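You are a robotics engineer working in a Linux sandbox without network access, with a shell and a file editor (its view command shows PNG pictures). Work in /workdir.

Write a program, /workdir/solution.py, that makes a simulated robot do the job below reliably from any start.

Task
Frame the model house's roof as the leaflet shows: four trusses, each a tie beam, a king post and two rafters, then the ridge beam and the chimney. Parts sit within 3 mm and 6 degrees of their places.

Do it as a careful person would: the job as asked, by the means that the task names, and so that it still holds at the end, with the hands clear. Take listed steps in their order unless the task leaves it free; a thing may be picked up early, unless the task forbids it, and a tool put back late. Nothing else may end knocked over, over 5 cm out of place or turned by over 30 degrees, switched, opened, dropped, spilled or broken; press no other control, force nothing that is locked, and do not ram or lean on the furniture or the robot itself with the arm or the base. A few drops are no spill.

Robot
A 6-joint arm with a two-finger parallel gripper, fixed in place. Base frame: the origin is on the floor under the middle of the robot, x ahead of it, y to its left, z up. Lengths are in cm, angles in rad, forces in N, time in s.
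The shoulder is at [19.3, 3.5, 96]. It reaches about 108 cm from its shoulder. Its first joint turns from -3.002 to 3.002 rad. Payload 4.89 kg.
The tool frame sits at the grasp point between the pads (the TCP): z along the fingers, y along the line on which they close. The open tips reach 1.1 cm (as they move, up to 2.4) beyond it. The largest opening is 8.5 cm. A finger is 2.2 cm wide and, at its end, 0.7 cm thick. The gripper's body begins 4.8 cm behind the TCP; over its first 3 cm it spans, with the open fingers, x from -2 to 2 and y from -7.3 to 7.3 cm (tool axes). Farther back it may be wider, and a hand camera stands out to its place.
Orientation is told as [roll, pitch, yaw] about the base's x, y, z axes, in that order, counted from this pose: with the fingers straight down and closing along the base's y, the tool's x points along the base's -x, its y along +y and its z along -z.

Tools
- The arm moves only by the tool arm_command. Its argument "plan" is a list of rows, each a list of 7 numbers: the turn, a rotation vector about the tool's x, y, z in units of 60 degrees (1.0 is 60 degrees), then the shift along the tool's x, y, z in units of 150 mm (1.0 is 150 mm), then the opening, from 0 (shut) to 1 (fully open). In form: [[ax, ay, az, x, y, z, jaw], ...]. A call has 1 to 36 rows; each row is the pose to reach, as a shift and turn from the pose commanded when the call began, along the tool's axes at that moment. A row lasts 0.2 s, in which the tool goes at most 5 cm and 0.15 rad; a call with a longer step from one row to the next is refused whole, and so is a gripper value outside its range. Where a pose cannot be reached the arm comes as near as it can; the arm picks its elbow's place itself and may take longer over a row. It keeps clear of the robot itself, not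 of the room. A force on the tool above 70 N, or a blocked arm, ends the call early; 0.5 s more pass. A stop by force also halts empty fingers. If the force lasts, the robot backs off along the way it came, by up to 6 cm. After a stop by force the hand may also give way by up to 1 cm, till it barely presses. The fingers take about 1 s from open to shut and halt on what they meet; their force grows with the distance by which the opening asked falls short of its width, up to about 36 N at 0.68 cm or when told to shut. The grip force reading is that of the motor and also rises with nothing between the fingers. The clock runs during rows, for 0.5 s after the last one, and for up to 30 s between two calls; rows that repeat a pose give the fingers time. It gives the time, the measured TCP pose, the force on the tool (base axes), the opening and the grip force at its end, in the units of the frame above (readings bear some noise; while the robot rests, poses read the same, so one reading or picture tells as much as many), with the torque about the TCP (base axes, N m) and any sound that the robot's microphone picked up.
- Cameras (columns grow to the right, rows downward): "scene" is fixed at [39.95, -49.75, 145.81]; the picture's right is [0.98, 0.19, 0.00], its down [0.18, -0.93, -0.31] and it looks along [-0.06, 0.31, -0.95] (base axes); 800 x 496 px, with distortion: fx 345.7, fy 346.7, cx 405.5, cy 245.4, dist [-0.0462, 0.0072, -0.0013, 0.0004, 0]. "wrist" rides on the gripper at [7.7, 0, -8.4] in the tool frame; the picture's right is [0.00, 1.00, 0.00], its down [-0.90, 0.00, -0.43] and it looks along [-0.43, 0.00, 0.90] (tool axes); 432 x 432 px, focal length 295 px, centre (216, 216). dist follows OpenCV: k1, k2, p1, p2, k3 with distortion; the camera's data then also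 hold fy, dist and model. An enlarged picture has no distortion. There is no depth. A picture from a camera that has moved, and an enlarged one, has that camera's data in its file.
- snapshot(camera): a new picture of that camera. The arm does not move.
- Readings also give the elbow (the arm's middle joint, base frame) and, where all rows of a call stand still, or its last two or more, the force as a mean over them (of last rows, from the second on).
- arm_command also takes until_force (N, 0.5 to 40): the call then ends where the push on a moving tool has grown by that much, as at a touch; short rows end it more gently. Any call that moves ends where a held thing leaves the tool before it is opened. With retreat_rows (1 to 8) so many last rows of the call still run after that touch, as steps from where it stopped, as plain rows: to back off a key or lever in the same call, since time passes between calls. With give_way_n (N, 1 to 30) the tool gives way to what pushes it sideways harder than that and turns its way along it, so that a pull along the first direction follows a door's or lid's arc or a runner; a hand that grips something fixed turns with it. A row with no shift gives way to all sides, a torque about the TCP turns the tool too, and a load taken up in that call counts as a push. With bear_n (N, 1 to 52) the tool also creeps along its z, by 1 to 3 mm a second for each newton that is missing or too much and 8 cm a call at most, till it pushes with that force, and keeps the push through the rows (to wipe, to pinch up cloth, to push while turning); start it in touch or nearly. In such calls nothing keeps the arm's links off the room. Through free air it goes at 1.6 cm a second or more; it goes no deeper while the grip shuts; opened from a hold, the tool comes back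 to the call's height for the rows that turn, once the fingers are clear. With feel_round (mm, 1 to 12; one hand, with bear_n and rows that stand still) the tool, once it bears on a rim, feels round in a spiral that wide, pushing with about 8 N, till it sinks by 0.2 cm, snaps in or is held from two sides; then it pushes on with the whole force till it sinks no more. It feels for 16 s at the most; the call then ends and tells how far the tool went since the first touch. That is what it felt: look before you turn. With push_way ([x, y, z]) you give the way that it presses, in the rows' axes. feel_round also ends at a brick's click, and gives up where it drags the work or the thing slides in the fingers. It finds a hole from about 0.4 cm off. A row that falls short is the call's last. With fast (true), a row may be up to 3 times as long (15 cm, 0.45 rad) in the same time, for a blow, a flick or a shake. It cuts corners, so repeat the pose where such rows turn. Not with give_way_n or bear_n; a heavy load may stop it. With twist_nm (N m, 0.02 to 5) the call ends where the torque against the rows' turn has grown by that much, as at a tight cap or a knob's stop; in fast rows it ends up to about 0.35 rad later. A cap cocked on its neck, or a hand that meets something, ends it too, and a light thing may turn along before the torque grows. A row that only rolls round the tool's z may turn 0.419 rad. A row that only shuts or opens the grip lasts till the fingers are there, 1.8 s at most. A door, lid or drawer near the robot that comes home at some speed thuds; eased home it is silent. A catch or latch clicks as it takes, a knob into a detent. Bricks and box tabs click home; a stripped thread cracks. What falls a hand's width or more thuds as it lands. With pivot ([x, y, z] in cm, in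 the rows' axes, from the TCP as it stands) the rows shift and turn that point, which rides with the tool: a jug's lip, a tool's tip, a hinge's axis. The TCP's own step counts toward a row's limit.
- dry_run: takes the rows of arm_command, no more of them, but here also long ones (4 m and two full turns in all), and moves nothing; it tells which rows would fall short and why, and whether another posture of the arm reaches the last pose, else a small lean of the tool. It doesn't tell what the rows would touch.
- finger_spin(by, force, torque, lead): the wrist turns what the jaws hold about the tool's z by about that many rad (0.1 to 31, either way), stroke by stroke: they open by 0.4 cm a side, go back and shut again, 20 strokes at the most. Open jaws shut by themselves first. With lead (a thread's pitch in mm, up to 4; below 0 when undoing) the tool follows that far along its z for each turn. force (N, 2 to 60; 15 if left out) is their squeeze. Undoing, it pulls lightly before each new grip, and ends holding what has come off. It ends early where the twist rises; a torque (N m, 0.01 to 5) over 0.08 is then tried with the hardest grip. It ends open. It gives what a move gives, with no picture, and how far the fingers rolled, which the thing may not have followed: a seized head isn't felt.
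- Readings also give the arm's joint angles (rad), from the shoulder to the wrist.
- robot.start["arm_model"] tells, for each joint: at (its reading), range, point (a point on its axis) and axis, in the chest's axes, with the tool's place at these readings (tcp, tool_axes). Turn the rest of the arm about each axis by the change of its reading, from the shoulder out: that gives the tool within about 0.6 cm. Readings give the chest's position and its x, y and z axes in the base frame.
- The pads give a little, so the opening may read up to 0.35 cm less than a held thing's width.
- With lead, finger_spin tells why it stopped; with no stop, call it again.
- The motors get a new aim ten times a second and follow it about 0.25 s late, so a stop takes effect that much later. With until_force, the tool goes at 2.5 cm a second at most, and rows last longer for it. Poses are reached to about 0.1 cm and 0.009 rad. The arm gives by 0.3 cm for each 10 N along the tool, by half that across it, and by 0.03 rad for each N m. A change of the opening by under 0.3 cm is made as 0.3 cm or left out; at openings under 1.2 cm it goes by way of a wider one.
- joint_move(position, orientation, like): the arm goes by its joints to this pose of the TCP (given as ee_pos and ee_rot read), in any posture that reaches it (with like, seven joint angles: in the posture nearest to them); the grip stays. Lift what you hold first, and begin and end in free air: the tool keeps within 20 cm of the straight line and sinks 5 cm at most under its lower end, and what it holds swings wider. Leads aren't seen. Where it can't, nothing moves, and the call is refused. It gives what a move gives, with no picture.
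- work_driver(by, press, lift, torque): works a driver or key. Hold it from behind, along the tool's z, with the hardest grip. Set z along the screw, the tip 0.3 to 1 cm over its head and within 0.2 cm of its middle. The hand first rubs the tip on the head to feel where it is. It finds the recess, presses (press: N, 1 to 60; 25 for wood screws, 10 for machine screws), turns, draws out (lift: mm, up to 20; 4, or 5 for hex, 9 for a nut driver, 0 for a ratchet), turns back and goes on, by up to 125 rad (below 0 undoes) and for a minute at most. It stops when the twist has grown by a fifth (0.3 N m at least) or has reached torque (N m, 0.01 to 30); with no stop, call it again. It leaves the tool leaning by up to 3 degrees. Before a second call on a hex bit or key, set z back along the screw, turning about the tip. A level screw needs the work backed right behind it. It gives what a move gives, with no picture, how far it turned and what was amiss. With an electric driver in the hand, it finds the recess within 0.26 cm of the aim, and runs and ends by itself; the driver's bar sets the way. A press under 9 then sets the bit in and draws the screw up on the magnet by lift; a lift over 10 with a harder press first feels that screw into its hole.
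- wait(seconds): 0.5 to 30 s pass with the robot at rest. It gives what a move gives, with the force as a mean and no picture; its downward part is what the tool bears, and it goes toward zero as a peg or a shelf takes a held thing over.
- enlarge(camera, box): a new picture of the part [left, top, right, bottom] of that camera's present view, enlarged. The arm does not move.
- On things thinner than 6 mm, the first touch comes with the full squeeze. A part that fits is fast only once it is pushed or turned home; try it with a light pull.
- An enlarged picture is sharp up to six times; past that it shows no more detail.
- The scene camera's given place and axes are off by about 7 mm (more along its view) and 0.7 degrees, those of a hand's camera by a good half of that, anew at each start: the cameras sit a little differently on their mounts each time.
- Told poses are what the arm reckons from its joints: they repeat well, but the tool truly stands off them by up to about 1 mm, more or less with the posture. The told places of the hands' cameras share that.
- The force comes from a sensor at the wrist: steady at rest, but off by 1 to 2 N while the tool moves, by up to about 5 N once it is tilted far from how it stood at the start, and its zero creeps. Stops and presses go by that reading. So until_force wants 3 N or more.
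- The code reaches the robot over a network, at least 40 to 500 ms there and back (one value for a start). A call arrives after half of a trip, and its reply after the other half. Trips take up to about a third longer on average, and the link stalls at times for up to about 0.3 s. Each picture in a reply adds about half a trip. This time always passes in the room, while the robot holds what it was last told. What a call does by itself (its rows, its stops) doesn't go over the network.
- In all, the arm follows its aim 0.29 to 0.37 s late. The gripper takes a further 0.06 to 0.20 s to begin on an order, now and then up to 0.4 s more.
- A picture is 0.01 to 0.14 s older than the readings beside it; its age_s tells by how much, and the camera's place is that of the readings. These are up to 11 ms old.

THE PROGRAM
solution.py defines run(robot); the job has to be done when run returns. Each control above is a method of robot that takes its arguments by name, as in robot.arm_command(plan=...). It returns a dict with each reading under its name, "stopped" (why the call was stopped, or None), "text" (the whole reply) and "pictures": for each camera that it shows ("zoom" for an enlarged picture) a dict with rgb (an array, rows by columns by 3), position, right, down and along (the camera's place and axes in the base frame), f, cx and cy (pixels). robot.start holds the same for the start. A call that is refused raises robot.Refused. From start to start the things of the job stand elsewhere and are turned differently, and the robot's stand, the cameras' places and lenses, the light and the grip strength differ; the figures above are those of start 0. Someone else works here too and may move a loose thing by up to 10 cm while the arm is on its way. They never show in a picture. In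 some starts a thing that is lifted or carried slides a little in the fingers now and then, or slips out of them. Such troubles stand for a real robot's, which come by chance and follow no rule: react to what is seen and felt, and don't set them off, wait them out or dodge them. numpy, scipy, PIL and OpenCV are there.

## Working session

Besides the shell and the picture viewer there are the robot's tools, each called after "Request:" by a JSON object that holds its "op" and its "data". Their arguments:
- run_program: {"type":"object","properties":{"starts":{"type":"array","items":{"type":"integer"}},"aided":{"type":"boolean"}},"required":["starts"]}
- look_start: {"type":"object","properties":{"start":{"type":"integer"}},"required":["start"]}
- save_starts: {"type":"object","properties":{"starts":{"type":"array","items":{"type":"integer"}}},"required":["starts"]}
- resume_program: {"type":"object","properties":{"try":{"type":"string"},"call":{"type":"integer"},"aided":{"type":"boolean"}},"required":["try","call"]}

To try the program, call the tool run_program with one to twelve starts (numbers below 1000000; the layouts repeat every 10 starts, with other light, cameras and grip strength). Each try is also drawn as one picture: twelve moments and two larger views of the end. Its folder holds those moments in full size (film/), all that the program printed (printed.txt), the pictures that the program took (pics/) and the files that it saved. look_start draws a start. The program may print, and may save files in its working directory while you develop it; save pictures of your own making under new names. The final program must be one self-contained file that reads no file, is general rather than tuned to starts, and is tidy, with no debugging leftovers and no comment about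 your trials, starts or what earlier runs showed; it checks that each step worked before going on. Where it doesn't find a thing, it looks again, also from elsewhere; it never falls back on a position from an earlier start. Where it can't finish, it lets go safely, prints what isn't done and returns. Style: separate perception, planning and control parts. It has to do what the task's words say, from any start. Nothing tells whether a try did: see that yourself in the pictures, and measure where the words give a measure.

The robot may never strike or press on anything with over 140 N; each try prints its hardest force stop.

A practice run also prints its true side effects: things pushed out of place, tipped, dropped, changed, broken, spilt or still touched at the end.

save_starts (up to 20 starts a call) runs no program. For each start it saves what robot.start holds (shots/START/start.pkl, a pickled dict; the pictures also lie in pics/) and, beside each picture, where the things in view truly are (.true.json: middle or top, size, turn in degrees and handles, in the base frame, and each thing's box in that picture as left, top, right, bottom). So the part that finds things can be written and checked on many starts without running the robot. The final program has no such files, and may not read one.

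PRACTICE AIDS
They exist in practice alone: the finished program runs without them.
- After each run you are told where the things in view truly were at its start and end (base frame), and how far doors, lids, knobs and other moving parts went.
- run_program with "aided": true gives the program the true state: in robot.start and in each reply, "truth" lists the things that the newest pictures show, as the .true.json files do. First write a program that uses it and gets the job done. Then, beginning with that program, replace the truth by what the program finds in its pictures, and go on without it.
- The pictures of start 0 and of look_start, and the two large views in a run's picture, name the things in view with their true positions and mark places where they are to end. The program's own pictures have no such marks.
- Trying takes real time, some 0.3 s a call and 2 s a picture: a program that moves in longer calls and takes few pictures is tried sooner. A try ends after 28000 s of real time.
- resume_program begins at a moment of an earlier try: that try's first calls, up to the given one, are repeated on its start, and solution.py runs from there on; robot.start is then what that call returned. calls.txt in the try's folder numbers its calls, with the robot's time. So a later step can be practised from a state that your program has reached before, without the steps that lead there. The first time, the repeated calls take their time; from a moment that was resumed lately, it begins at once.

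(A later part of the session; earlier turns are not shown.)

```bash
cd /workdir && cat src/34_scene*
```

```text
# ======================================================================================================
# Perception: keeping track of the table
# ======================================================================================================

FROM_AFAR, FROM_NEAR = (1.4, 1.0, 0.6), (0.35, 0.25, 0.15, 0.1)
BORNE_OUT, CERTAIN = 0.52, 0.7
TRACKED = {"house": 0.5, "holder": 0.7}
UPRIGHT = np.array([1.0, 1.0, 1.0, 0.001, 0.001, 0.1])
NUDGED = np.array([0.15, 0.15, 0.15, 0.03, 0.03, 0.03])
PLAY = np.array([0.05, 0.05, 0.03, 0.008, 0.008, 0.015])
DRAGGED = np.array([0.15, 0.15, 0.02, 0.0005, 0.0005, 0.01])
GRIPPED = np.array([0.1, 0.05, 0.06, 0.005, 0.012, 0.005])
SLID = np.array([1.0, 0.05, 0.6, 0.005, 0.25, 0.005])
SPOT = Shape([box(-1, 1, -1, 1, 0, 1)])
LAYOUT_ORDER = ("leaflet", "chimney", "rack", "post", "stand", "holder", "tie", "ridge", "rafter")


def paint_agreement(body, views, others):
    """The share of a body's visible probes that show its paint, and how many views' worth of them are visible."""
    probes = apply(body.T, probes_of(body.kind)[0] + body.shape.centre)
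    paint, in_front, _ = LOOKS[body.kind]
    good = total = 0.0
    for view in views:
        shown = view.shows(probes, [b for b in (*view.riders, *others) if b is not body])
        u, v = np.round(view.project(probes[shown])[0] / 2).astype(int).T
        shares = view.paints
        good += shares[paint][v, u].sum()
        total += shown.sum() - 0.8 * sum(shares[other][v, u].sum() for other in in_front)
    return good / max(total, 1e-9), total / len(probes)


def clearance(body, others):
    """How far a body is from the nearest of the others; below zero where it reaches into one."""
    near = [b for b in others if b is not body and np.linalg.norm(b.middle - body.middle) < b.shape.radius + body.shape.radius]
    points = apply(body.T, body.shape.surface[::3])
    gaps = [(b.shape.depth(apply(inv(b.T), points)).min(), b.kind in ("stand", "holder", "house")) for b in near]
    return min([9.0] + [max(gap, -0.3) if has_sockets else gap for gap, has_sockets in gaps])


@functools.lru_cache(None)
def resting_faces(kind, slope=0.0):
    """The planes on which a thing can lie still, even on such a slope."""
    shape = SHAPES[kind]
    weight, planes = shape.surface.mean(0), faces_of(shape.corners)[0]
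    heights = -(planes[:, :3] @ weight + planes[:, 3])
    cosines = planes[:, :3] @ planes[:, :3].T
    steepest = cosines + slope * np.sqrt(np.maximum(1 - cosines ** 2, 0))
    return planes[(heights[:, None] * steepest <= heights + 1e-6).all(1)]


class Scene:
    """All that is known to stand on the table, and the load: a body whose pose is given in the tool frame."""

    def __init__(self):
        self.bodies, self.lost, self.built = [], [], {}
        self.house = self.table = self.bounds = self.ground = self.load = None

    def of_kind(self, kind):
        return [body for body in self.bodies if body.kind == kind]

    def loose_parts(self):
        return [body for body in self.bodies if body.kind in PARTS and not body.bearer]

    def missing(self, kind):
        return COUNTS[kind] - len(self.of_kind(kind)) - (self.load is not None and self.load.kind == kind)

    def open_places(self):
        """What is left of the leaflet's first unfinished step."""
        return next(filter(None, ([place for place in step if place not in self.built] for step in STEPS)), [])

    def remove(self, body):
        self.bodies.remove(body)
        self.built = {place: part for place, part in self.built.items() if part is not body}

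    def lose(self, body):
        """A thing is not where it was. Its old place stays barred till it is found."""
        self.remove(body)
        self.lost.append(body)

    def enter(self, part):
        """Counts a part as built in if it sits in an empty place; tells whether it does."""
        self.built = {place: body for place, body in self.built.items() if body is not part}
        part.bearer = None
        for place in itertools.chain(*STEPS):
            for T in place.poses if place.kind == part.kind and place not in self.built else ():
                seated = Body(part.kind, self.house.T @ T)
                if np.linalg.norm(seated.middle - part.middle) < 0.3 and apart(seated.T, part.T)[1] < 5 * DEG:
                    part.T, part.bearer, self.built[place] = part.T @ inv(T) @ place.T, self.house, part
        return part.bearer is not None

    def play(self, place):
        """How far the parts that bear a place have it shifted and turned, in the house's frame."""
        if not place.joints:
            return np.eye(4)
        points = np.array([point for point, _ in place.joints])
        moved = np.array([apply(inv(self.house.T) @ self.built[below].T @ inv(below.T), point) if below else point
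                          for point, below in place.joints]) - points
        middle, arms = points.mean(0), (points - points.mean(0)) * (1, 1, 0)
        yaw = np.cross(arms, moved)[:, 2].sum() / ((arms ** 2).sum() + 1e-9)
        return shift(middle + moved.mean(0) * (1, 1, 0)) @ turn(Z, yaw) @ shift(-middle)

    def merit(self, body, views, others):
        """How well the pictures, and the things around, bear a body out: 1 at best."""
        edges, _ = agreement(body, views, others)
        paint, seen = paint_agreement(body, views, others)
        merit = (0.6 * edges + 0.4 * paint) * min(1, 0.5 + seen)
        if body.kind not in PARTS:
            return merit
        height, gap = body.corners[:, 2].min() - self.table, clearance(body, others)
        return merit - 0.5 * max(0, -min(height, gap + 0.1) - 0.3) - 0.15 * np.clip(min(height, gap) - 0.6, 0, 2)

    def settle(self, body, views):
        """Lays a part flat where it nearly is, unless the pictures tell otherwise."""
        planes = resting_faces(body.kind)
        plane = planes[(planes[:, :3] @ body.T[2, :3]).argmin()]
        axis, height = np.cross(body.T[:3, :3] @ plane[:3], -Z), -plane[:3] @ body.shape.centre - plane[3]
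        floor = self.table + RACK_PLATE * (body.kind == "post" and plane[2] < -0.99)
        if np.linalg.norm(axis) < 7 * DEG and abs(body.middle[2] - height - floor) < 0.45:
            flat = Body(body.kind, shift(*body.middle[:2], floor + height) @ turn(unit(axis), np.arcsin(np.linalg.norm(axis)))
                        @ shift(-body.middle) @ body.T)
            others = [b for b in self.bodies if b is not body]
            fit({flat: FLAT}, views, others, FROM_NEAR, drift=0)
            if agreement(flat, views, others)[0] > agreement(body, views, others)[0] - 0.06:
                body.T, body.flat = flat.T, True
                return
        body.flat = False

    def take_up(self, part, tool, grasp):
        """Makes a part the load. The pads have squared it up between them; along them it sits as it lay."""
        error, pad = inv(tool) @ part.T @ grasp.T, np.array([0, 0, 1.5])
        kept = shift(apply(error, pad) * (1, 0, 1)) @ turn(Y, rotation_vector(error)[1]) @ shift(-pad)
        self.remove(part)
        self.load = Body(part.kind, kept @ inv(grasp.T))

    def set_down(self, tool, sunk):
        part, self.load = Body(self.load.kind, tool @ self.load.T), None
        part.flat, part.sunk, part.examined = False, sunk, True
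        self.bodies.append(part)
        return part

    def drop(self, tool):
        """The load has left the fingers, and is to be looked for on the table below them."""
        self.lost.append(Body(self.load.kind, shift(*apply(tool, self.load.middle)[:2], self.table), SPOT))
        self.load = None

    def tell_apart(self, body, views, spread, axes=np.eye(3)):
        """Turns a body the other way round, which looks much alike, if the pictures clearly favour that."""
        found = []
        for T in (body.T, body.T @ LOOKALIKES[body.kind]):
            body.T = T
            fit({body: spread}, views, self.bodies, (0.25, 0.15, 0.1), axes, drift=0)
            found.append((*agreement(body, views, self.bodies), body.T))
        (share, size, T), (twin_share, twin_size, twin) = found
        lead = ((twin_share - 0.35) * twin_size - (share - 0.35) * size) / max(size, twin_size, 1e-9)
        body.T = twin if lead > 0.015 and twin_share > BORNE_OUT else T
        return lead

    def best_of(self, kind, poses, views, spread, others):
        rivals = [Body(kind, T) for T in poses]
        for body in rivals:
            if spread is FLAT:
                body.T[2, 3] += self.table + RACK_PLATE * (kind == "post") - body.corners[:, 2].min()
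            fit({body: spread}, views, others, (2.5,) * (LOOKS[kind][2] >= 1) + FROM_AFAR + FROM_NEAR, drift=0)
        merits = [self.merit(body, views, others) for body in rivals]
        return rivals[np.argmax(merits)], max(merits)

    def detect(self, kind, views, low, high, any_way):
        """Looks for the missing things of a kind between two corners of the table, and adds those that it finds."""
        top = 22 if any_way or kind == "leaflet" else SHAPES[kind].corners[:, 2].max() + 1
        added = []
        while self.missing(kind) > 0:
            found = []
            groups = guesses(views, kind, self.bodies, (*low, self.table), (*high, self.table + top), any_way)
            for _, poses in itertools.islice(groups, self.missing(kind) + 4):
                body, merit = self.best_of(kind, poses, views, FREE if any_way else FLAT, self.bodies)
                found.append((merit, body))
            fresh = []
            for merit, body in sorted(found, key=lambda pair: -pair[0]):
                clear = clearance(body, fresh) > 1.0
                if merit > max(BORNE_OUT, max(m for m, _ in found) - 0.15) and clear and self.missing(kind) > 0:
                    body.flat, body.merit = not any_way, merit
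                    if any_way:
                        self.settle(body, views)
                    self.bodies.append(body)
                    fresh.append(body)
            if not fresh:
                break
            added += fresh
        for body in added:
            same = [lost for lost in self.lost if lost.kind == kind]
            if same:
                self.lost.remove(min(same, key=lambda lost: np.linalg.norm(lost.middle - body.middle)))
        return added

    def move(self, body, T):
        motion = T @ inv(body.T)
        for carried in [body] + [b for b in self.bodies if b.bearer is body]:
            carried.T = motion @ carried.T

    def confirm(self, body, views):
        """Refits a body to fresh views, from farther off if need be; tells whether they bear it out."""
        others, found = [b for b in self.bodies if b is not body], []
        for spread, reaches in ((FLAT, FROM_NEAR), (FLAT, FROM_AFAR + FROM_NEAR)) if body.flat else (
                (NUDGED, FROM_NEAR), (FREE, FROM_AFAR + FROM_NEAR)):
            trial = Body(body.kind, body.T)
            fit({trial: spread}, views, others, reaches, drift=0)
            found.append((self.merit(trial, views, others), trial.T))
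            if found[0][0] > CERTAIN:
                break
        body.merit, T = max(found, key=lambda pair: pair[0])
        if body.merit > BORNE_OUT:
            self.move(body, T)
        return body.merit > BORNE_OUT

    def relocate(self, body, views, radius):
        """Searches afresh around a body, and moves it to any pose that the views bear out better."""
        others, any_way = [b for b in self.bodies if b is not body and b.bearer is not body], body.kind in PARTS
        low, high = (*(body.middle[:2] - radius), self.table), (*(body.middle[:2] + radius), self.table + 18)
        for _, poses in itertools.islice(guesses(views, body.kind, others or [body], low, high, any_way), 3):
            rival, merit = self.best_of(body.kind, poses, views, FREE if any_way else FLAT, others)
            if merit > max(body.merit + 0.03, BORNE_OUT) and np.abs(rival.middle - body.middle).max() < radius - body.shape.radius / 2:
                self.move(body, rival.T)
                body.merit = merit

    def examine(self, body, views):
        """Refits a body to close views from several sides; tells whether they bear it out."""
        body.flat = body.kind not in PARTS
        self.confirm(body, views)
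        if body.merit < CERTAIN:
            self.relocate(body, views, body.shape.radius + (10 if body is self.house else 3))
        if body.merit > BORNE_OUT - 0.1 * body.flat:
            fit({body: FLAT if body.flat else FREE}, views, self.bodies, FROM_NEAR)
            body.merit = self.merit(body, views, self.bodies)
        if body.merit < BORNE_OUT:
            return False
        if body.kind in PARTS:
            self.settle(body, views)
        if body.kind in LOOKALIKES and not body.bearer:
            self.tell_apart(body, views, FLAT if body.flat else FREE)
        body.examined, body.views = True, views
        self.enter(body)
        return True

    def follow(self, body, view):
        """Refits a body to one fresh view, and to the last ones too if it has not moved since."""
        before = body.T
        if not self.confirm(body, [view]):
            return False
        distance, angle = apart(before @ shift(body.shape.centre), body.T @ shift(body.shape.centre))
        if distance > 0.5 or angle > 0.1:
            body.views, body.examined = [], False
        if body.kind in ("tie", "ridge") and body.flat and not body.examined and body.merit > CERTAIN:
            self.tell_apart(body, [view], FLAT)
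        if body.views and not body.flat:
            fit({body: NUDGED}, body.views + [view], self.bodies, FROM_NEAR[1:])
        body.views = body.views[-2:] + [view]
        return True

    def review(self, views):
        """Follows up the loose things that fresh views do not show where they were."""
        for body in [b for b in self.bodies if not b.bearer and b is not self.house]:
            paint, seen = paint_agreement(body, views, self.bodies)
            if seen > 0.7 and paint < 0.4 and not self.confirm(body, views):
                self.lose(body)

    def take_stock(self, views):
        """Refits all loose things to views of the whole table, and looks for those that are missing."""
        for body in [b for b in self.bodies if not b.bearer and b is not self.house]:
            body.examined, body.views = False, []
            if not self.confirm(body, views) and paint_agreement(body, views, self.bodies)[1] > 0.7:
                self.lose(body)
        for kind in LAYOUT_ORDER:
            self.detect(kind, views, *self.bounds, kind in PARTS)

    def track(self, support, views):
        """Refits a support, and each part built into it within its play.

        Tells the share of the outlines, or of the pegs and holes if that is less, that the views bear out.
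        """
        parts = dict(self.built) if support is self.house else {}
        spreads, start, found = {support: DRAGGED, **{part: PLAY for part in parts.values()}}, support.T, []
        for aside in (np.zeros(3), *rings(0, 0, [(0.3, 0)], 4)):
            support.T = start @ shift(aside)
            for place, part in parts.items():
                part.T = support.T @ place.T
            for view in views:
                view.offset = np.zeros(3)
            fit(spreads, views, self.bodies, FROM_NEAR)
            good, total = sum([trace.tally() for trace in traces(spreads, views, self.bodies)], np.zeros((2, 3)))
            share = min((good.sum() + 10) / (total.sum() + 10), (good[1:].sum() + 5) / (total[1:].sum() + 5))
            found.append((share - 0.03 * aside.any(), [body.T for body in spreads], [view.offset for view in views]))
            if share > TRACKED[support.kind] + 0.15:
                break
        share, poses, offsets = max(found, key=lambda entry: entry[0])
        for body, T in zip(spreads, poses):
            body.T = T
        for view, offset in zip(views, offsets):
            view.offset = offset
        return share

    def track_load(self, view):
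        """Refits the load, which may have slid between the pads; tells whether the picture bears it out.

        Where little of the load shows, it is taken to sit as it did.
        """
        rider, found = view.riders[-1], []
        slides = [shift(x, 0, z) @ turn(Y, angle) for angle in (0, -0.15, 0.15, -0.3, 0.3, -0.5, 0.5)
                  for x, z in ((0, 0), (-0.6, 0), (0.6, 0), (0, 0.6))]
        for number, slide in enumerate([np.eye(4)] + slides):
            rider.T = view.tool @ shift(0, 0, 1.5) @ slide @ shift(0, 0, -1.5) @ self.load.T
            fit({rider: SLID if number else GRIPPED}, [view], self.bodies, (0.45, 0.45)[:2 * number] + FROM_NEAR,
                view.tool[:3, :3])
            share, size = agreement(rider, [view], self.bodies)
            found.append(((share * size + 0.06 * (number == 0)) / (size + 0.06), rider.T))
            if found[-1][0] > 0.88:
                break
        self.load.merit, rider.T = max(found, key=lambda pair: pair[0])
        if rider.kind in LOOKALIKES and not self.load.examined:
            self.tell_apart(rider, [view], GRIPPED, view.tool[:3, :3])
        self.load.T, self.load.examined = inv(view.tool) @ rider.T, True
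        return self.load.merit > 0.4

    def find_house(self, views, height):
        """Looks for the house on a table that lies somewhere below the given height; tells whether it is there."""
        views[0].lens.table_colour = table_colour(views)
        ground = np.vstack([view.T[:3, 3] + ray * (height - 30 - view.T[2, 3]) / ray[2] for view in views
                            for ray in view.rays(view.size * np.array([(0, 0), (1, 0), (0, 0.7), (1, 0.7)]))])
        groups = guesses(views, "house", [], (*ground.min(0)[:2], height - 45), (*ground.max(0)[:2], height - 12), False)
        found = [self.best_of("house", poses, views, 2 * UPRIGHT, []) for _, poses in itertools.islice(groups, 5)]
        house, merit = max(found, key=lambda pair: pair[1], default=(None, 0))
        if merit > 0.6:
            self.house, self.bodies, self.table = house, [house], house.T[2, 3]
        return merit > 0.6

    def calibrate(self, views):
        """Finds the camera's true seat from the fingertips, which ride with it, and from the house, which does not.

        Tells whether the views then agree on the house.
        """
        lens, house = views[0].lens, self.house
        wide = [view for view in views if view.f < 1.01 * lens.f]
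        lens.table_colour = table_colour(sorted(wide, key=lambda view: np.linalg.norm(view.T[:3, 3] - house.middle))[:6])
        pads = {Body("pads", view.tool, pads_shape(view.gap), rides=True): np.zeros(6) for view in wide[1::3]}
        for body, view in zip(pads, wide[1::3]):
            view.riders.append(body)
        fit(pads, wide[1::3], [], (1.5, 1.2, 1.0, 0.6, 0.3, 0.2, 0.1, 0.1), lens_spread=np.repeat((0.6, 0.0), 3))
        house.T = self.best_of("house", [house.T, house.T @ shift(-1.75, 0, 0) @ turn(Z, np.pi) @ shift(1.75, 0, 0),
                                         house.T @ turn(Z, np.pi)], views, UPRIGHT, [])[0].T
        fit({house: UPRIGHT, **pads}, views, [], (0.45, 0.45, 0.35, 0.3, 0.2, 0.15, 0.1, 0.1, 0.1),
            lens_spread=np.repeat((0.3, 0.01), 3))
        self.table = house.T[2, 3]
        eyes = np.array([view.T[:2, 3] for view in views] + [house.middle[:2]])
        self.bounds = np.minimum(eyes.min(0) - 16, house.middle[:2] - 50), np.maximum(eyes.max(0) + 16, house.middle[:2] + 50)
        return self.merit(house, views, []) > 0.6

    def detect_layout(self, views):
        """Finds what is missing of the things as they are laid out; the table is known to reach as far as they do."""
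        for kind in LAYOUT_ORDER:
            for body in self.detect(kind, views, *self.bounds, kind == "rafter"):
                body.sunk = POST_TENON * (kind == "post")
        self.ground = ConvexHull(np.vstack([body.corners[:, :2] for body in self.bodies if body.kind != "leaflet"]))
```

```bash
cd /workdir && cat src/40_motion* src/60_control*
```

```text
# ======================================================================================================
# Planning: reach, room and ways
# ======================================================================================================

FULL_GAP = 8.5
DOWN = pose(np.diag([-1.0, 1.0, -1.0]))
HAND_MARGINS = np.array([0.0, 0.03, 0.25, 0.3, 0.3, 0.3, 0.6, 0.6, 0.6, 0.6])
LINK_RADIUS = 6.0
# Turns of the first joint, and for each the least turn of the second that keeps the elbow off the robot's body.
ELBOW_CLEAR = (-2.0, -1.7, 0.4, 0.7, 1.6, 1.9), (0.4, -0.5, -0.5, -0.24, -0.07, 0.2)
IN_PASSING = np.array([0.04, 0.01, 0.15, 0.04, 0.15, 0.04])


class Kinematics:
    """The six-joint arm with its elbow up, sized from the robot's own description."""

    def __init__(self, start):
        model = start["arm_model"]
        used = [0, 1, 3, 4, 5, 6]
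        point, axis = np.array(model["point"])[used], np.array(model["axis"])[used]
        self.base = point[0] + start["chest position"]
        self.upper = np.linalg.norm(np.cross(point[2] - point[1], axis[1]))
        self.fore = np.linalg.norm(np.cross(point[3] - point[2], axis[1]))
        self.side = (point[4] - point[0]) @ axis[1]
        self.link = abs((point[5] - point[4]) @ axis[4])
        self.hand = (np.array(model["tcp"]) - point[4]) @ axis[5]
        low, high = np.array(model["range"])[used].T
        self.low = np.maximum(low + 0.06, (-9, -9, 0.36, -9, 0.4, -9))
        self.high = np.minimum(high - 0.06, (9, 9, 2.7, 9, 2.74, 9))
        self.leeway = np.zeros(6)

    def solve(self, T):
        """Joint angles for a tool pose, whatever the joints' ranges; None where there are none."""
        along = T[:3, 2]
        centre = T[:3, 3] - self.hand * along - self.base
        span = np.hypot(*centre[:2])
        if span < self.side + 8:
            return None
        pan = np.arctan2(centre[1], centre[0]) - np.arcsin(self.side / span)
        radial, lateral = np.array([np.cos(pan), np.sin(pan), 0]), np.array([-np.sin(pan), np.cos(pan), 0])
        a_r, a_l, a_z = along @ radial, along @ lateral, along[2]
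        pitch = np.arctan2(-a_r, -a_z)
        link = np.cos(pitch) * radial - np.sin(pitch) * Z
        r, z = centre @ radial - self.link * np.cos(pitch), centre[2] + self.link * np.sin(pitch)
        cosine = (r * r + z * z - self.upper ** 2 - self.fore ** 2) / (2 * self.upper * self.fore)
        if abs(cosine) > 1.01:
            return None
        elbow = np.arccos(np.clip(cosine, -1, 1))
        shoulder = np.arctan2(r, z) - np.arctan2(self.fore * np.sin(elbow), self.upper + self.fore * cosine)
        return np.array([pan, shoulder, elbow, shoulder + elbow - pitch, np.arccos(np.clip(a_l, -1, 1)),
                         np.arctan2(T[:3, 1] @ link, -T[:3, 0] @ link)])

    def strain(self, q):
        """How far each joint is beyond its easy range."""
        strain = np.maximum(self.low - q, q - self.high)
        strain[1] = max(strain[1], np.interp(q[0], *ELBOW_CLEAR) - q[1])
        return strain

    def joints(self, T):
        """Joint angles for a tool pose, or None where it is out of easy reach."""
        q = self.solve(T)
        return q if q is not None and (self.strain(q) < self.leeway).all() else None

    def setting_out(self, T):
        """A copy for ways that begin at T: they may go somewhat beyond the easy range, and as far as T does."""
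        wider, q = copy.copy(self), self.solve(T)
        wider.leeway = IN_PASSING if q is None else np.maximum(IN_PASSING, self.strain(q) + 0.03)
        return wider

    def raised(self, T, rise):
        """The pose so much higher, drawn in towards the robot or pushed out as far as its reach calls for."""
        for pull in sorted(np.arange(-int(rise), 1.5 * rise + 0.1, 0.5), key=abs):
            higher = shift(rise * Z - pull * self.outward(T[:3, 3])) @ T
            if self.joints(higher) is not None:
                return higher
        return None

    def skeleton(self, q):
        """The tool's pose, and the points from the elbow out to the back of the hand."""
        radial, lateral = np.array([np.cos(q[0]), np.sin(q[0]), 0]), np.array([-np.sin(q[0]), np.cos(q[0]), 0])
        pitch = q[1] + q[2] - q[3]
        elbow = self.base + self.upper * (np.sin(q[1]) * radial + np.cos(q[1]) * Z)
        wrist = elbow + self.fore * (np.sin(q[1] + q[2]) * radial + np.cos(q[1] + q[2]) * Z)
        link = np.cos(pitch) * radial - np.sin(pitch) * Z
        along = np.cos(q[4]) * lateral - np.sin(q[4]) * (np.sin(pitch) * radial + np.cos(pitch) * Z)
        centre = wrist + self.side * lateral + self.link * link
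        T = frame(np.cross(link, along), along, centre + self.hand * along) @ turn(Z, q[5])
        return T, np.array([elbow, wrist, wrist + self.side * lateral, centre, centre + (self.hand - 18) * along])

    def bearing(self, point):
        return np.arctan2(point[1] - self.base[1], point[0] - self.base[0])

    def outward(self, point):
        return unit((np.asarray(point) - self.base) * (1, 1, 0))


@functools.lru_cache(None)
def hand_solids(gap):
    """The hand's boxes as (inverse pose, half sizes, corners with their margin)."""
    return [(inv(B), half, apply(B, box(*np.outer(half + margin, (-1, 1)).ravel())))
            for (B, half), margin in zip(hand_boxes(gap), HAND_MARGINS)]


@functools.lru_cache(None)
def hand_hull(gap):
    corners = np.vstack([corners * (1, side, 1) for _, _, corners in hand_solids(gap) for side in (1, -1)])
    return corners[ConvexHull(corners).vertices]


def hand_distance(points, gap, room=3.0):
    """How far the nearest of some points, given in the tool frame, is from the hand, if that is less than the room."""
    points = np.column_stack([points[:, 0], np.abs(points[:, 1]), points[:, 2]])
    for (back, half, corners), margin in zip(hand_solids(gap), HAND_MARGINS):
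        close = points[(points[:, 2] < corners[:, 2].max() + room) & (points[:, 2] > corners[:, 2].min() - room)]
        if len(close) and room >= 0:
            outside = np.abs(apply(back, close)) - half
            distance = np.linalg.norm(np.maximum(outside, 0), axis=1) + np.minimum(outside.max(1), 0)
            room = min(room, distance.min() - margin)
    return room


class Space:
    """The things on the table as a cloud of points, to tell how much room the robot and its load have."""

    def __init__(self, kinematics, bodies, table):
        self.kinematics, self.table = kinematics, table
        self.wall = next((inv(body.T)[0] - (0, 0, 0, LEAFLET_DEPTH + 1) for body in bodies if body.kind == "leaflet"), None)
        self.cloud = np.vstack([apply(body.T, body.shape.surface) for body in bodies] or [np.zeros((1, 3))])
        self.coarse = self.cloud[::7]
        self.tree = cKDTree(self.cloud)

    def near(self, point, radius):
        return self.cloud[self.tree.query_ball_point(point, radius, return_sorted=False)]

    def hand_room(self, T, gap):
        """The least room around hand and arm at a tool pose, up to 3 cm; below zero where they cannot be."""
        q = self.kinematics.joints(T)
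        if q is None:
            return -9.0
        corners, joints = apply(T, hand_hull(gap)), self.kinematics.skeleton(q)[1]
        room = min(3.0, corners[:, 2].min() - self.table, joints[:, 2].min() - LINK_RADIUS - self.table,
                   np.hypot(*(np.vstack([joints[3:], corners]) - self.kinematics.base).T[:2]).min() - 16)
        if self.wall is not None:
            room = min(room, -(corners @ self.wall[:3]).max() - self.wall[3], -(joints @ self.wall[:3]).max() - self.wall[3] - LINK_RADIUS)
        if room >= 0:
            room = hand_distance(apply(inv(T), self.near(apply(T, (1, 0, -6)), 14)), gap, room)
        tall = self.coarse[self.coarse[:, 2] > joints[:, 2].min() - LINK_RADIUS - room]
        for a, b in zip(joints[:-1], joints[1:]) if len(tall) and room >= 0 else ():
            share = np.clip((tall - a) @ (b - a) / ((b - a) @ (b - a)), 0, 1)
            room = min(room, np.linalg.norm(tall - a - np.outer(share, b - a), axis=1).min() - LINK_RADIUS)
        return room

    def least_room(self, poses, gap):
        room = 3.0
        for T in poses:
            room = min(room, self.hand_room(T, gap)) if room >= 0 else room
        return room

    def load_room(self, shape, T, above=-np.inf):
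        """The least room around a part at a pose, up to 3 cm, towards all that reaches above a height."""
        room = min(3.0, apply(T, shape.corners)[:, 2].min() - self.table) if above < self.table else 3.0
        points = self.near(apply(T, shape.centre), shape.radius + 3)
        points = points[points[:, 2] > above]
        return min(room, shape.depth(apply(inv(T), points)).min()) if len(points) else room

    def room(self, T, gap, load=None):
        """As hand_room, with a load: a body whose pose is given in the tool frame."""
        room = self.hand_room(T, gap)
        return room if load is None or room < 0 else min(room, self.load_room(load.shape, T @ load.T))

    def swing(self, A, B):
        """Poses along which the joints turn evenly from A to B."""
        a, b = self.kinematics.joints(A), self.kinematics.joints(B)
        if a is None or b is None:
            return straight(A, B)
        count = int(np.ceil(max(np.abs(b - a).max() / 0.12, np.abs(b - a)[:3].max() / 0.025, 1)))
        return [self.kinematics.skeleton(a + (b - a) * k / count)[0] for k in range(1, count)] + [B]

    def way(self, A, B, gap, load=None):
        """Legs that lead from A to B, as low as leaves them room; None if there are none."""
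        ends = [max(self.room(T, gap, load), -0.3) for T in (A, B)]

        def clear(poses, need):
            return all(self.room(T, gap, load) >= need for T in poses)

        distance, angle = np.linalg.norm((A - B)[:2, 3]), apart(A, B)[1]
        if distance < 6 and angle < 0.3 and clear(straight(A, B)[:-1], min(*ends, 1.5) - 0.3):
            return [straight(A, B)]
        lowest = self.table + (17 if distance > 15 else 8)
        for height in np.arange(max(min(A[2, 3], B[2, 3]), lowest), self.table + 46, 2.5):
            up, over = (T if T[2, 3] > height - 0.5 else self.kinematics.raised(T, height - T[2, 3]) for T in (A, B))
            if up is None or over is None:
                continue
            across = self.swing(up, over)
            if (clear([up, *across], 2.0) and (up is A or clear(straight(A, up), min(ends[0], 0.3) - 0.3))
                    and (over is B or clear(straight(over, B), min(ends[1], 0.3) - 0.3))):
                return [straight(A, up)] * (up is not A) + [across] + [straight(over, B)] * (over is not B)
        return None


def straight(A, B, spacing=1.0, turning=0.1):
    distance, angle = apart(A, B)
    count = int(np.ceil(max(distance / spacing, angle / turning, 1)))
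    return [blend(A, B, k / count) for k in range(1, count + 1)]



# ======================================================================================================
# Control
# ======================================================================================================

MAX_ROWS, ROW_SHIFT, ROW_TURN = 36, 4.4, 0.13
GUARD_FORCE = 12.0


class Setback(Exception):
    """A step did not work out. The scene holds what is known of the outcome, so the job can go on from there."""


class Slip(Setback):
    """What the fingers held has left them."""


def eased(poses):
    """Rows along closely spaced poses that ease in and out, in as many runs as their number calls for."""
    effort = np.cumsum([0] + [max(np.divide(apart(A, B), (ROW_SHIFT, ROW_TURN))) + 1e-9 for A, B in zip(poses[:-1], poses[1:])])
    runs = int(np.ceil(effort[-1] / (MAX_ROWS - 3)))
    length = effort[-1] / runs
    rows = np.arange(int(np.ceil(length)) + 2) + 0.5
    speed = np.minimum(1, np.minimum(rows, len(rows) - rows) / 2)
    for run in range(runs):
        marks = np.interp(length * (run + np.cumsum(speed) / speed.sum()), effort, np.arange(len(poses)))
        yield [blend(poses[int(k)], poses[min(int(k) + 1, len(poses) - 1)], k % 1) for k in marks]


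class Arm:
    """Sends moves to the robot, and keeps its last readings and the aim from which the next rows count."""

    def __init__(self, robot):
        self.robot, self.reading = robot, robot.start
        self.aim, self.doubt, self.opening, self.held_width = self.tool, 0.5, min(self.gap, FULL_GAP), 0.0

    @property
    def tool(self):
        turned = Rotation.from_euler("xyz", self.reading["ee_rot"]).as_matrix()
        return pose(turned, self.reading["ee_pos"]) @ DOWN

    @property
    def gap(self):
        return self.reading["finger_gap"]

    def send(self, poses, **options):
        """One call; tells whether the tool got to the last of the poses."""
        back = inv(self.aim)
        plan = [[*(rotation_vector(back @ T) / (60 * DEG)).tolist(), *((back @ T)[:3, 3] / 15).tolist(),
                 float(self.opening / FULL_GAP)] for T in poses]
        self.reading = self.robot.arm_command(plan=plan, **options)
        if self.gap < self.held_width - 0.6:
            self.lose_aim()
            raise Slip("a part slipped out of the fingers")
        distance, angle = apart(self.tool, poses[-1])
        if self.reading["stopped"] or distance > 0.6 or angle > 0.04:
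            self.lose_aim()
            return False
        if apart(self.aim, poses[-1])[0] > 0.5:
            self.aim, self.doubt = blend(poses[-1], self.tool, self.doubt), max(0.2, self.doubt / (1 + self.doubt))
        else:
            self.aim = poses[-1]
        return True

    def lose_aim(self):
        """After a stop the aim is only known to be near the tool; the next moves tell it better."""
        self.aim, self.doubt = self.tool, 0.9

    def follow(self, legs, safe_height):
        """Goes along legs of closely spaced poses; tells whether it got to the end.

        A leg that ends below the safe height stops at a touch, unless it leads upwards.
        """
        calls, start = [], self.aim
        for leg in legs:
            guarded = leg[-1][2, 3] < min(safe_height, start[2, 3] + 0.5 * apart(start, leg[-1])[0])
            options = {"until_force": GUARD_FORCE} if guarded else {}
            for rows in eased([start, *leg]):
                if calls and calls[-1][1] == options and len(calls[-1][0]) + len(rows) <= MAX_ROWS:
                    calls[-1][0].extend(rows)
                else:
                    calls.append((rows, options))
            start = leg[-1]
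        return all(self.send(rows, **options) for rows, options in calls)

    def feel(self, *targets, force=4.0, step=0.5):
        """Goes straight from target to target in short rows until something resists; tells whether it got to the last."""
        poses = [T for A, B in zip((self.aim, *targets), targets) for T in straight(A, B, step, 0.04)]
        return all(self.send(poses[k:k + MAX_ROWS], until_force=force) for k in range(0, len(poses), MAX_ROWS))

    def rise(self, height):
        return height <= 0 or self.feel(shift(0, 0, height) @ self.aim, force=20)

    def draw_back(self, distance):
        return self.feel(self.aim @ shift(0, 0, -distance), force=8)

    def press(self, T, force, step):
        """Pushes straight to T; tells whether it got there, and by how much the torque about the pads' axis grew."""
        before = np.array(self.reading["wrist_torque"])
        arrived = self.feel(T, force=force, step=step)
        return arrived, abs((self.reading["wrist_torque"] - before) @ T[:3, 1])

    def feel_round(self):
        """Bears down on a rim and feels round for the hole."""
        self.send([self.aim] * 2, bear_n=8.0, feel_round=3.0, push_way=(-self.aim[2, :3]).tolist())
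        self.lose_aim()

    def rub(self, T, force):
        """Goes straight to T while bearing down on what lies under the fingertips."""
        self.send([self.aim] * 4 + straight(self.aim, T, 0.4), bear_n=force, push_way=(-self.aim[2, :3]).tolist())
        self.lose_aim()

    def grip(self, opening):
        self.opening, self.held_width = opening, 0.0
        self.send([self.aim] * 3)

    def photograph(self, zoom, centre):
        if zoom < 1.15:
            return self.robot.snapshot(camera="wrist")["pictures"]["wrist"]
        half = 216 / zoom
        u, v = np.clip(centre, half, 432 - half).tolist()
        return self.robot.enlarge(camera="wrist", box=[u - half, v - half, u + half, v + half])["pictures"]["zoom"]
```

```bash
cd /workdir && cat src/50_plan*
```

```text
# ======================================================================================================
# Planning: grasps, and routes by which a part gets to its place
# ======================================================================================================

HOVER, LIFT, HOP_COST = 6.5, 3.0, 2.0
PLAYS = (1.6, 0.8)
ARRIVING, LEAVING = range(2)
BAR = unit((FOOT_KNEE - HEAD_KNEE, 0, -RAFTER_RISE))
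BAR_MIDDLE, BAR_DEPTH = np.array([(FOOT_KNEE + HEAD_KNEE) / 2, 0, 0]), RAFTER_BLOCK * np.cos(RAFTER_SLOPE)
BLOCK_MIDDLES = [(s * (RAFTER_END - 1), 0, -s * (RAFTER_TOP - RAFTER_BLOCK / 2)) for s in (1, -1)]
# Where the pads can take a part: (point, closing direction, width).
GRIPS = {"tie": [((x, 0, 0), axis, 1.4) for x in (-7.5, -4.5, -1.7, 1.7, 4.5, 7.5) for axis in (Y, Z)],
         "ridge": [((x, 0, 0), axis, width) for x in (-6, -2, 2, 6) for axis, width in ((Y, 1.5), (Z, RIDGE_HEIGHT))],
         "post": [((0, 0, 7.6), X, 1.48), ((0, 0, 7.6), Y, 1.4), ((0, 0, 4.5), Y, 1.4)],
         "chimney": [((0, 0, z), axis, width) for z in (6, 8, 10) for axis, width in ((X, 2.76), (Y, 3.56))]
         + [((0, 0, 12.2), X, 3.2), ((0, 0, 12.2), Y, 4.0)],
         "rafter": [(BAR_MIDDLE + along * BAR, axis, width) for along in (-1.6, 0, 1.6)
                    for axis, width in ((Y, 1.4), (np.cross(BAR, Y), BAR_DEPTH))]
         + [(middle, axis, width) for middle in BLOCK_MIDDLES for axis, width in ((Y, 1.4), (Z, RAFTER_BLOCK))]}


class Grasp:
    """The tool's pose in a part's frame, the width between the pads, and what speaks against it."""

    def __init__(self, T, width, cost=0.0):
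        self.T, self.width, self.cost = T, width, cost
        self.hull = apply(T, hand_hull(round(width + PLAYS[1], 2)))


@functools.lru_cache(None)
def grasps_of(kind):
    """All grasps that have enough of a part between the pads and leave the rest of it clear of the hand."""
    shape, found = SHAPES[kind], []
    pad = np.array([(x, 0, -z) for x in np.arange(-1, 1.1, 0.2) for z in np.arange(0.1, 3.8, 0.2)])
    for (point, closing, width), side in itertools.product(GRIPS[kind], (1, -1)):
        across = frame(side * closing, unit(np.cross(closing, Y if abs(closing[1]) < 0.5 else X)), point)
        width = round(width, 2)
        for angle, depth in itertools.product(np.arange(0, 360, 15), (2.0, 1.2, 0.5, 0.2, -0.05, -0.4, -0.9)):
            tips = across @ turn(Y, angle * DEG) @ shift(0, 0, depth)
            held = pad[np.all([shape.depth(apply(tips, pad + s * (width / 2 - 0.03) * Y)) < 0 for s in (1, -1)], axis=0)]
            area, T = 0.04 * len(held), tips @ shift(0, 0, -fingertip(width))
            if area < 1.05:
                continue
            points = apply(inv(T), shape.surface)
            between = (np.abs(points[:, 0]) < 1.1) & (points[:, 2] < fingertip(width))
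            if np.abs(points[between, 1]).max() > width / 2 + 0.04 or hand_distance(points, round(width + 0.3, 2), 1) < 0 or any(
                    hand_distance(points + back * Z, round(width + PLAYS[1], 2), 1) < 0 for back in (1.5, 3, 4.5)):
                continue
            lever = np.linalg.norm(apply(tips, held.mean(0)) - shape.centre)
            unseen = (points[:, 0] - 7.7 - 0.15 * (points[:, 2] + 8.4)).max() > 0
            found.append(Grasp(T, width, 1.6 / min(area, 4.5) + 0.1 * lever + 0.3 * unseen + 0.3 * max(0, -held[:, 2].mean() - 1.5)))
    return found


class Station:
    """A pose in which a part can be set down, in its support's frame.

    The part sits in the support by the depth. Once let go, it shifts by the sag, in its own frame.
    """

    def __init__(self, local, support=None, depth=0.0, cost=0.0, place=None, sag=np.eye(4)):
        self.local, self.support, self.depth, self.cost, self.place, self.sag = local, support, depth, cost, place, sag

    @property
    def T(self):
        return self.local if self.support is None else self.support.T @ self.local

    @property
    def settled(self):
        return Station(self.T @ self.sag, depth=self.depth)

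    @property
    def berth(self):
        return self.support.T[:3, :3] @ self.place.berth if self.place else np.zeros(3)


class Hop:
    """One carry: the grasp, the openings for taking and for leaving the part, and where it goes."""

    def __init__(self, grasp, to_take, to_leave, station):
        self.grasp, self.to_take, self.to_leave, self.station = grasp, to_take, to_leave, station


class Planner:
    """Chooses viewpoints, grasps and resting places from what the scene holds."""

    def __init__(self, kinematics, lens, scene):
        self.kinematics, self.lens, self.scene = kinematics, lens, scene
        self.failed = []

    def space(self, without=None):
        bodies = [body for body in self.scene.bodies + self.scene.lost if body is not without]
        return Space(self.kinematics, bodies, self.scene.table)

    def way(self, A, B, gap):
        """Legs that lead the hand and its load from A to B; None if there are none."""
        space = self.space()
        space.kinematics = self.kinematics.setting_out(A)
        return space.way(A, B, gap, self.scene.load)

    def overhead(self, bearing, outward, sideways, height):
        """A pose with the fingers down and the camera looking away from the robot."""
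        position = apply(shift(*self.kinematics.base[:2], 0) @ turn(Z, bearing), (outward, sideways, height))
        return shift(position) @ turn(Z, self.kinematics.bearing(position)) @ DOWN

    def survey(self, start, gap, stagger):
        """Poses over the table around the house, row by row from the corner that is nearest to the start."""
        house, space, rows = self.scene.house.middle, self.space(), []
        bearing, reach = self.kinematics.bearing(house), np.linalg.norm((house - self.kinematics.base)[:2])
        side = 1 if self.kinematics.bearing(start[:3, 3]) < bearing else -1
        for row, outward in enumerate(reach + np.array((-20, -2, 16)) + 9 * stagger):
            for sideways in (np.arange(-48, 49, 24) + 16 * stagger * (-1) ** row) * side * (-1) ** row:
                poses = (self.overhead(bearing, share * outward, share * sideways, self.scene.table + 32)
                         for share in (1.0, 0.94, 0.88, 0.82, 1.15))
                rows += itertools.islice((T for T in poses if space.room(T, gap, self.scene.load) > 2.5), 1)
        return rows

    def has_failed(self, tools):
        """For each of some tool poses, how often one much like it has led to a setback."""
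        return sum(((np.linalg.norm(tools[:, :3, 3] - T[:3, 3], axis=1) < 2.0) & (np.abs(tools[:, :3, 1] @ T[:3, 1]) > 0.9)
                    & (tools[:, :3, 2] @ T[:3, 2] > 0.9) for T in self.failed), np.zeros(len(tools)))

    def viewpoints(self, points, count, distance, start, gap, subject=None, taken=()):
        """Tool poses that show some points from different sides, in the upper half of the picture."""
        middle, space, points = (points.min(0) + points.max(0)) / 2, self.space(), scattered(points, 16)
        blockers = [body for body in self.scene.bodies if subject is None or subject not in (body, body.bearer)]
        sight = self.lens.seat[:3, :3] @ unit((0, -0.27, 1))
        bearing, options = self.kinematics.bearing(middle), []
        for tilt, around in [(0, 0), *itertools.product((20, 38), range(0, 360, 45))]:
            way = apply(turn(Z, bearing + around * DEG) @ turn(Y, tilt * DEG), Z)
            shown = 1 - np.any([body.shape.hides(body.T, middle + 40 * way, points) for body in blockers] or [0], axis=0).mean()
            for yaw in (0, -70, 70):
                level = turn(Z, bearing + yaw * DEG) @ DOWN
                axis = np.cross(level[:3, :3] @ sight, -way)
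                turned = turn(unit(axis), np.arcsin(np.linalg.norm(axis))) @ level
                for farther in (1.0, 1.25, 1.5):
                    T = shift(middle + farther * distance * way - apply(turned, self.lens.seat[:3, 3])) @ turned
                    if space.room(T, gap, self.scene.load) > 2.5 and not self.has_failed(T[None])[0]:
                        options.append((T, way, (0.1 + shown) / farther ** 0.5))
                        break
        chosen, ways = [], [unit(view.T[:3, 3] - middle) for view in taken]

        def worth(option):
            T, way, shown = option
            novelty = min([np.linalg.norm(way - other) for other in ways] + [0.8]) if ways else way[2] - 0.2
            return shown ** 2 * novelty - 0.06 * apart(T, ([start] + chosen)[-1])[1]

        while options and len(chosen) < count:
            T, way, _ = max(options, key=worth)
            chosen, ways = chosen + [T], ways + [way]
        return chosen

    def sockets(self, kind, space):
        """The ways in which a part can be stood in an empty square socket."""
        floors = [(holder, shift(0, 0, HOLDER_TOP - SOCKET_DEPTH), 0.0) for holder in self.scene.of_kind("holder")]
        floors.append((self.scene.house, shift(SOCKET_X, 0, SOCKET_TOP - SOCKET_DEPTH), 3.0))
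        for (support, floor, cost), quarter, end in itertools.product(floors, range(4), range(len(STANDING[kind]))):
            standing, lean = STANDING[kind][end], LEANS.get((kind, support.kind), (0, 0))[end]
            station = Station(floor @ turn(Z, quarter * np.pi / 2) @ standing, support, SOCKET_DEPTH, cost,
                              sag=inv(standing) @ turn(Y, lean) @ standing)
            rim = (support.T @ floor)[2, 3] + SOCKET_DEPTH
            if all(space.load_room(SHAPES[kind], shift(0, 0, rise) @ station.T, rim + 0.2) > 0.6 for rise in (0, 2, 4)):
                yield station

    def inland(self, points):
        """How far points lie within the stretch of the table that is known to be there."""
        return -(points[..., :2] @ self.scene.ground.equations[:, :2].T + self.scene.ground.equations[:, 2]).max(-1)

    def free_spots(self, space, count=3):
        """Points on the table, well within reach, that are farthest from all things."""
        low, high = self.scene.ground.min_bound, self.scene.ground.max_bound
        grid = np.array(list(itertools.product(np.arange(low[0], high[0], 1.5), np.arange(low[1], high[1], 1.5))))
        strain = np.maximum(np.abs(np.linalg.norm(grid - self.kinematics.base[:2], axis=1) - 65) - 15, 0)
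        room = np.minimum(cKDTree(space.coarse[:, :2]).query(grid)[0], self.inland(grid) + 2) - 0.2 * strain
        for _ in range(count):
            spot = grid[room.argmax()]
            room[np.linalg.norm(grid - spot, axis=1) < 10] = -np.inf
            yield spot

    def lying_places(self, kind, space):
        """The ways in which a part can be laid on a free stretch of the table."""
        shape = SHAPES[kind]
        for spot, face, eighth in itertools.product(self.free_spots(space), resting_faces(kind, 0.2), range(8)):
            turned = turn(Z, eighth * np.pi / 4) @ inv(frame(np.cross(face[:3], (1, 2, 3)), -face[:3])) @ shift(-shape.centre)
            T = shift(*spot, self.scene.table - apply(turned, shape.corners)[:, 2].min()) @ turned
            if space.load_room(shape, T, self.scene.table) > 1.5:
                yield Station(T, cost=1.0)

    def estimates(self, stations, grasps):
        """For each station and grasp, what speaks against the two as far as can be told without looking at the room."""
        size, found = max(len(grasp.hull) for grasp in grasps), []
        holds, hulls = np.array([grasp.T for grasp in grasps]), np.array([np.resize(grasp.hull, (size, 3)) for grasp in grasps])
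        for station in stations:
            tools, lowest = station.T @ holds, (hulls @ station.T[2, :3]).min(1) + station.T[2, 3]
            lean = np.arccos(np.clip(-tools[:, 2, 2], -1, 1))
            camera_below = np.maximum(-tools[:, 2, 0], 0)
            if station.support:
                camera_below = 2 * camera_below + 60 * np.maximum(camera_below - 0.86, 0)
            found.append(np.where((lean < 80 * DEG) & (lowest > self.scene.table + 0.16),
                                  0.8 * lean ** 2 + 0.8 * camera_below + 4 * self.has_failed(tools), np.inf))
        return found

    def rate(self, space, station, grasp):
        """What the lack of room costs at a station, and the opening with which the hand comes or goes."""
        T, best = station.T @ grasp.T, (np.inf, None)
        if space.hand_room(T, round(grasp.width + PLAYS[1], 2)) < 0.04:
            return best
        carrying = space.least_room([shift(0, 0, rise) @ T for rise in (0.0, 1.0, 2.2, station.depth + LIFT)], grasp.width)
        for play in PLAYS if carrying > (0.3 if station.place else 0.1) else ():
            gap = round(grasp.width + play, 2)
            room = min(carrying, play / 2, space.least_room(
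                [shift(0, 0, 0.3) @ T] + [T @ shift(0, 0, -back) for back in (1.2, 2.6, 4.5)], gap))
            if room > 0.05 and space.hand_room(T @ shift(0, 0, -HOVER), gap) > 0.7:
                best = min(best, (0.4 / (room + 0.1), gap))
            if room >= 0.5:
                break
        return best

    def route(self, part, places, held=None, by_table=False):
        """The cheapest hops that take a part to one of the places, and their cost.

        The part rests in the scene, or it is held by the given grasp. The room at a station is only looked
        into once a route would lead through it.
        """
        space = self.space(part)
        goals = [Station(T, self.scene.house, place.depth, 0.0, place) for place in places for T in place.poses]
        strays = Space(self.kinematics, [body for body in self.scene.loose_parts() if body is not part], self.scene.table)
        goals = [goal for goal in goals if min(strays.load_room(part.shape, shift(0, 0, rise) @ goal.T) for rise in (0, 2, 4)) > 0.1]
        sockets = [socket for socket in self.sockets(part.kind, space)
                   if held or (np.array(apart(socket.T, part.T)) > (1.5, 0.3)).any()]
        stations = [Station(part.T), *goals, *sockets, *(self.lying_places(part.kind, space) if by_table else ())]
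        sides = stations, [station.settled for station in stations]
        grasps = grasps_of(part.kind) + [held] * (held is not None)
        plain = np.array([self.estimates(side, grasps) for side in sides])
        cost, opening = plain + 0.55, np.full(plain.shape, np.nan)
        cost[ARRIVING, 0] = np.inf
        if held:
            cost[LEAVING, 0], cost[LEAVING, 0, -1], opening[LEAVING, 0] = np.inf, 0.0, 0.0
            cost[LEAVING, 1:, -1] = np.inf
        fees, tolls = np.array([grasp.cost for grasp in grasps]) + HOP_COST, np.array([station.cost for station in stations])
        is_goal = np.array([station.place is not None for station in stations])
        for _ in range(1500):
            value = np.where(is_goal, 0.0, np.inf)
            for _ in range(4):
                arriving = cost[ARRIVING] + value[:, None]
                leaving = cost[LEAVING] + arriving.min(0) + fees
                value = np.where(is_goal, 0.0, leaving.min(1) + tolls)
            if not np.isfinite(value[0]):
                break
            here, hops, rated = 0, [], True
            while not is_goal[here] and rated:
                ranked = [g for g in np.argsort(leaving[here])[:8] if np.isfinite(leaving[here, g])]
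                g, there = ranked[0], arriving[:, ranked[0]].argmin()
                hops.append(Hop(grasps[g], opening[LEAVING, here, g], opening[ARRIVING, there, g], stations[there]))
                rated = not np.isnan(hops[-1].to_take + hops[-1].to_leave)
                for k in () if rated else ranked:
                    for side, s in ((LEAVING, here), (ARRIVING, arriving[:, k].argmin())):
                        if np.isnan(opening[side, s, k]) and np.isfinite(cost[LEAVING, here, k]):
                            lack, gap = self.rate(space, sides[side][s], grasps[k])
                            cost[side, s, k], opening[side, s, k] = plain[side, s, k] + lack, gap or 0.0
                here = there
            if rated:
                return hops, value[0]
        return None, np.inf

    def queue(self, kind, latest):
        """The loose parts of a kind with what speaks against taking each, in the order in which to try them.

        What lies on the house or on top goes first, and then what lies nearest to the house.
        """
        house, found = self.scene.house, []
        for part in [part for part in self.scene.loose_parts() if part.kind == kind]:
            others = Space(self.kinematics, [body for body in self.scene.loose_parts() if body is not part], self.scene.table)
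            covered = any(others.load_room(part.shape, shift(0, 0, rise) @ part.T) < -0.25 for rise in (0.8, 1.8, 3.0))
            on_house = house.shape.depth(apply(inv(house.T), [(*part.middle[:2], self.scene.table + 0.5)]))[0] < 0
            distance = np.linalg.norm((part.middle - house.middle)[:2]) - 30 * (part.middle[2] - self.scene.table > 1.0)
            found.append((10 * covered - 10 * on_house - 5 * (part is latest), distance, part))
        return [(part, toll) for toll, _, part in sorted(found, key=lambda entry: entry[:2])]

    def lookout(self, station, gap):
        """From where to look at a station first: so high that the load would clear its support even if that had been moved."""
        load, space = self.scene.load, self.space()
        T = station.T @ inv(load.T)
        near = shift(station.berth + (station.depth + LIFT) * Z) @ T
        if station.support is None:
            return near
        top = max(body.corners[:, 2].max() for body in self.scene.bodies if station.support in (body, body.bearer))
        lowest = apply(near, np.vstack([hand_hull(gap), load.corners]))[:, 2].min()
        high = self.kinematics.raised(near, max(0.0, top + 1 - lowest))
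        return high if high is not None and space.room(high, gap, load) > 0.3 else near

    def over_free_table(self, gap):
        """A tool pose that holds the load as low-lying as can be, a little above a free stretch of the table."""
        load, space, options = self.scene.load, self.space(), []
        for spot, yaw, lean in itertools.product(self.free_spots(space), range(0, 360, 45), range(-60, 61, 15)):
            turned = turn(Z, yaw * DEG) @ DOWN @ turn(Y, lean * DEG)
            middle = apply(turned, load.middle)
            height = middle[2] - apply(turned, np.vstack([hand_hull(gap), load.corners]))[:, 2].min()
            T = shift((*spot, self.scene.table + height + 5) - middle) @ turned
            room = space.room(shift(0, 0, -3) @ T, gap, load)
            options.append((height + 0.01 * abs(lean) + 5 * max(0, 1.5 - room) + 4 * self.has_failed(T[None])[0], T))
        return min(options, key=lambda option: option[0])[1]

    def slides(self, part, space):
        """Shifts along which a part could be drawn over what it lies on, those first after which most grasps reach it."""
        least, found = min(space.load_room(part.shape, part.T, self.scene.table), 0.2) - 0.2, []
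        inland, grasps = min(self.inland(part.middle), 0) - 0.5, grasps_of(part.kind)[::3]
        for way in rings(0, 0, [(1, 0)], 12):
            for length in range(1, 13):
                station = Station(shift(length * way) @ part.T)
                if space.load_room(part.shape, station.T, self.scene.table) < least or self.inland(part.middle + length * way) < inland:
                    break
                if length % 3 == 0:
                    likely = np.flatnonzero(np.isfinite(self.estimates([station], grasps)[0]))
                    reaching = sum(np.isfinite(self.rate(space, station, grasps[k])[0]) for k in likely)
                    found.append((np.sqrt(reaching) - 0.05 * length, length * way))
        return [travel for _, travel in sorted(found, key=lambda pair: -pair[0])]

    def drag(self, part):
        """For a part that no grasp reaches: a tool pose with the shut fingertips on top of it, and the shift that frees it."""
        space, back, touches = self.space(part), inv(part.T), []
        for point in np.unique([point for point, _, _ in GRIPS[part.kind]], axis=0):
            eye = apply(part.T, point) + 30 * Z
            top = eye - Z * min(part.shape.meet(k, apply(back, eye), -back[:3, 2]) for k in range(part.shape.block_count))
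            for yaw, lean in itertools.product(range(0, 360, 30), (0, 15, -15, 30, -30, 45)):
                T = shift(top) @ turn(Z, yaw * DEG) @ DOWN @ turn(Y, lean * DEG) @ shift(1.1 * np.sign(lean), 0, -fingertip(0))
                touches.append((np.linalg.norm(top - part.middle) + 0.03 * abs(lean) + 4 * self.has_failed(T[None])[0], T))
        touches = [T for _, T in sorted(touches, key=lambda touch: touch[0])
                   if space.least_room([shift(0, 0, rise) @ T for rise in (0, 2, 5)], 0.0) > 0.3]
        for travel, T in itertools.product(self.slides(part, space) if touches else (), touches):
            if space.least_room(straight(T, shift(travel) @ T, 1.5), 0.0) > 0.3:
                return T, travel
        return None
```

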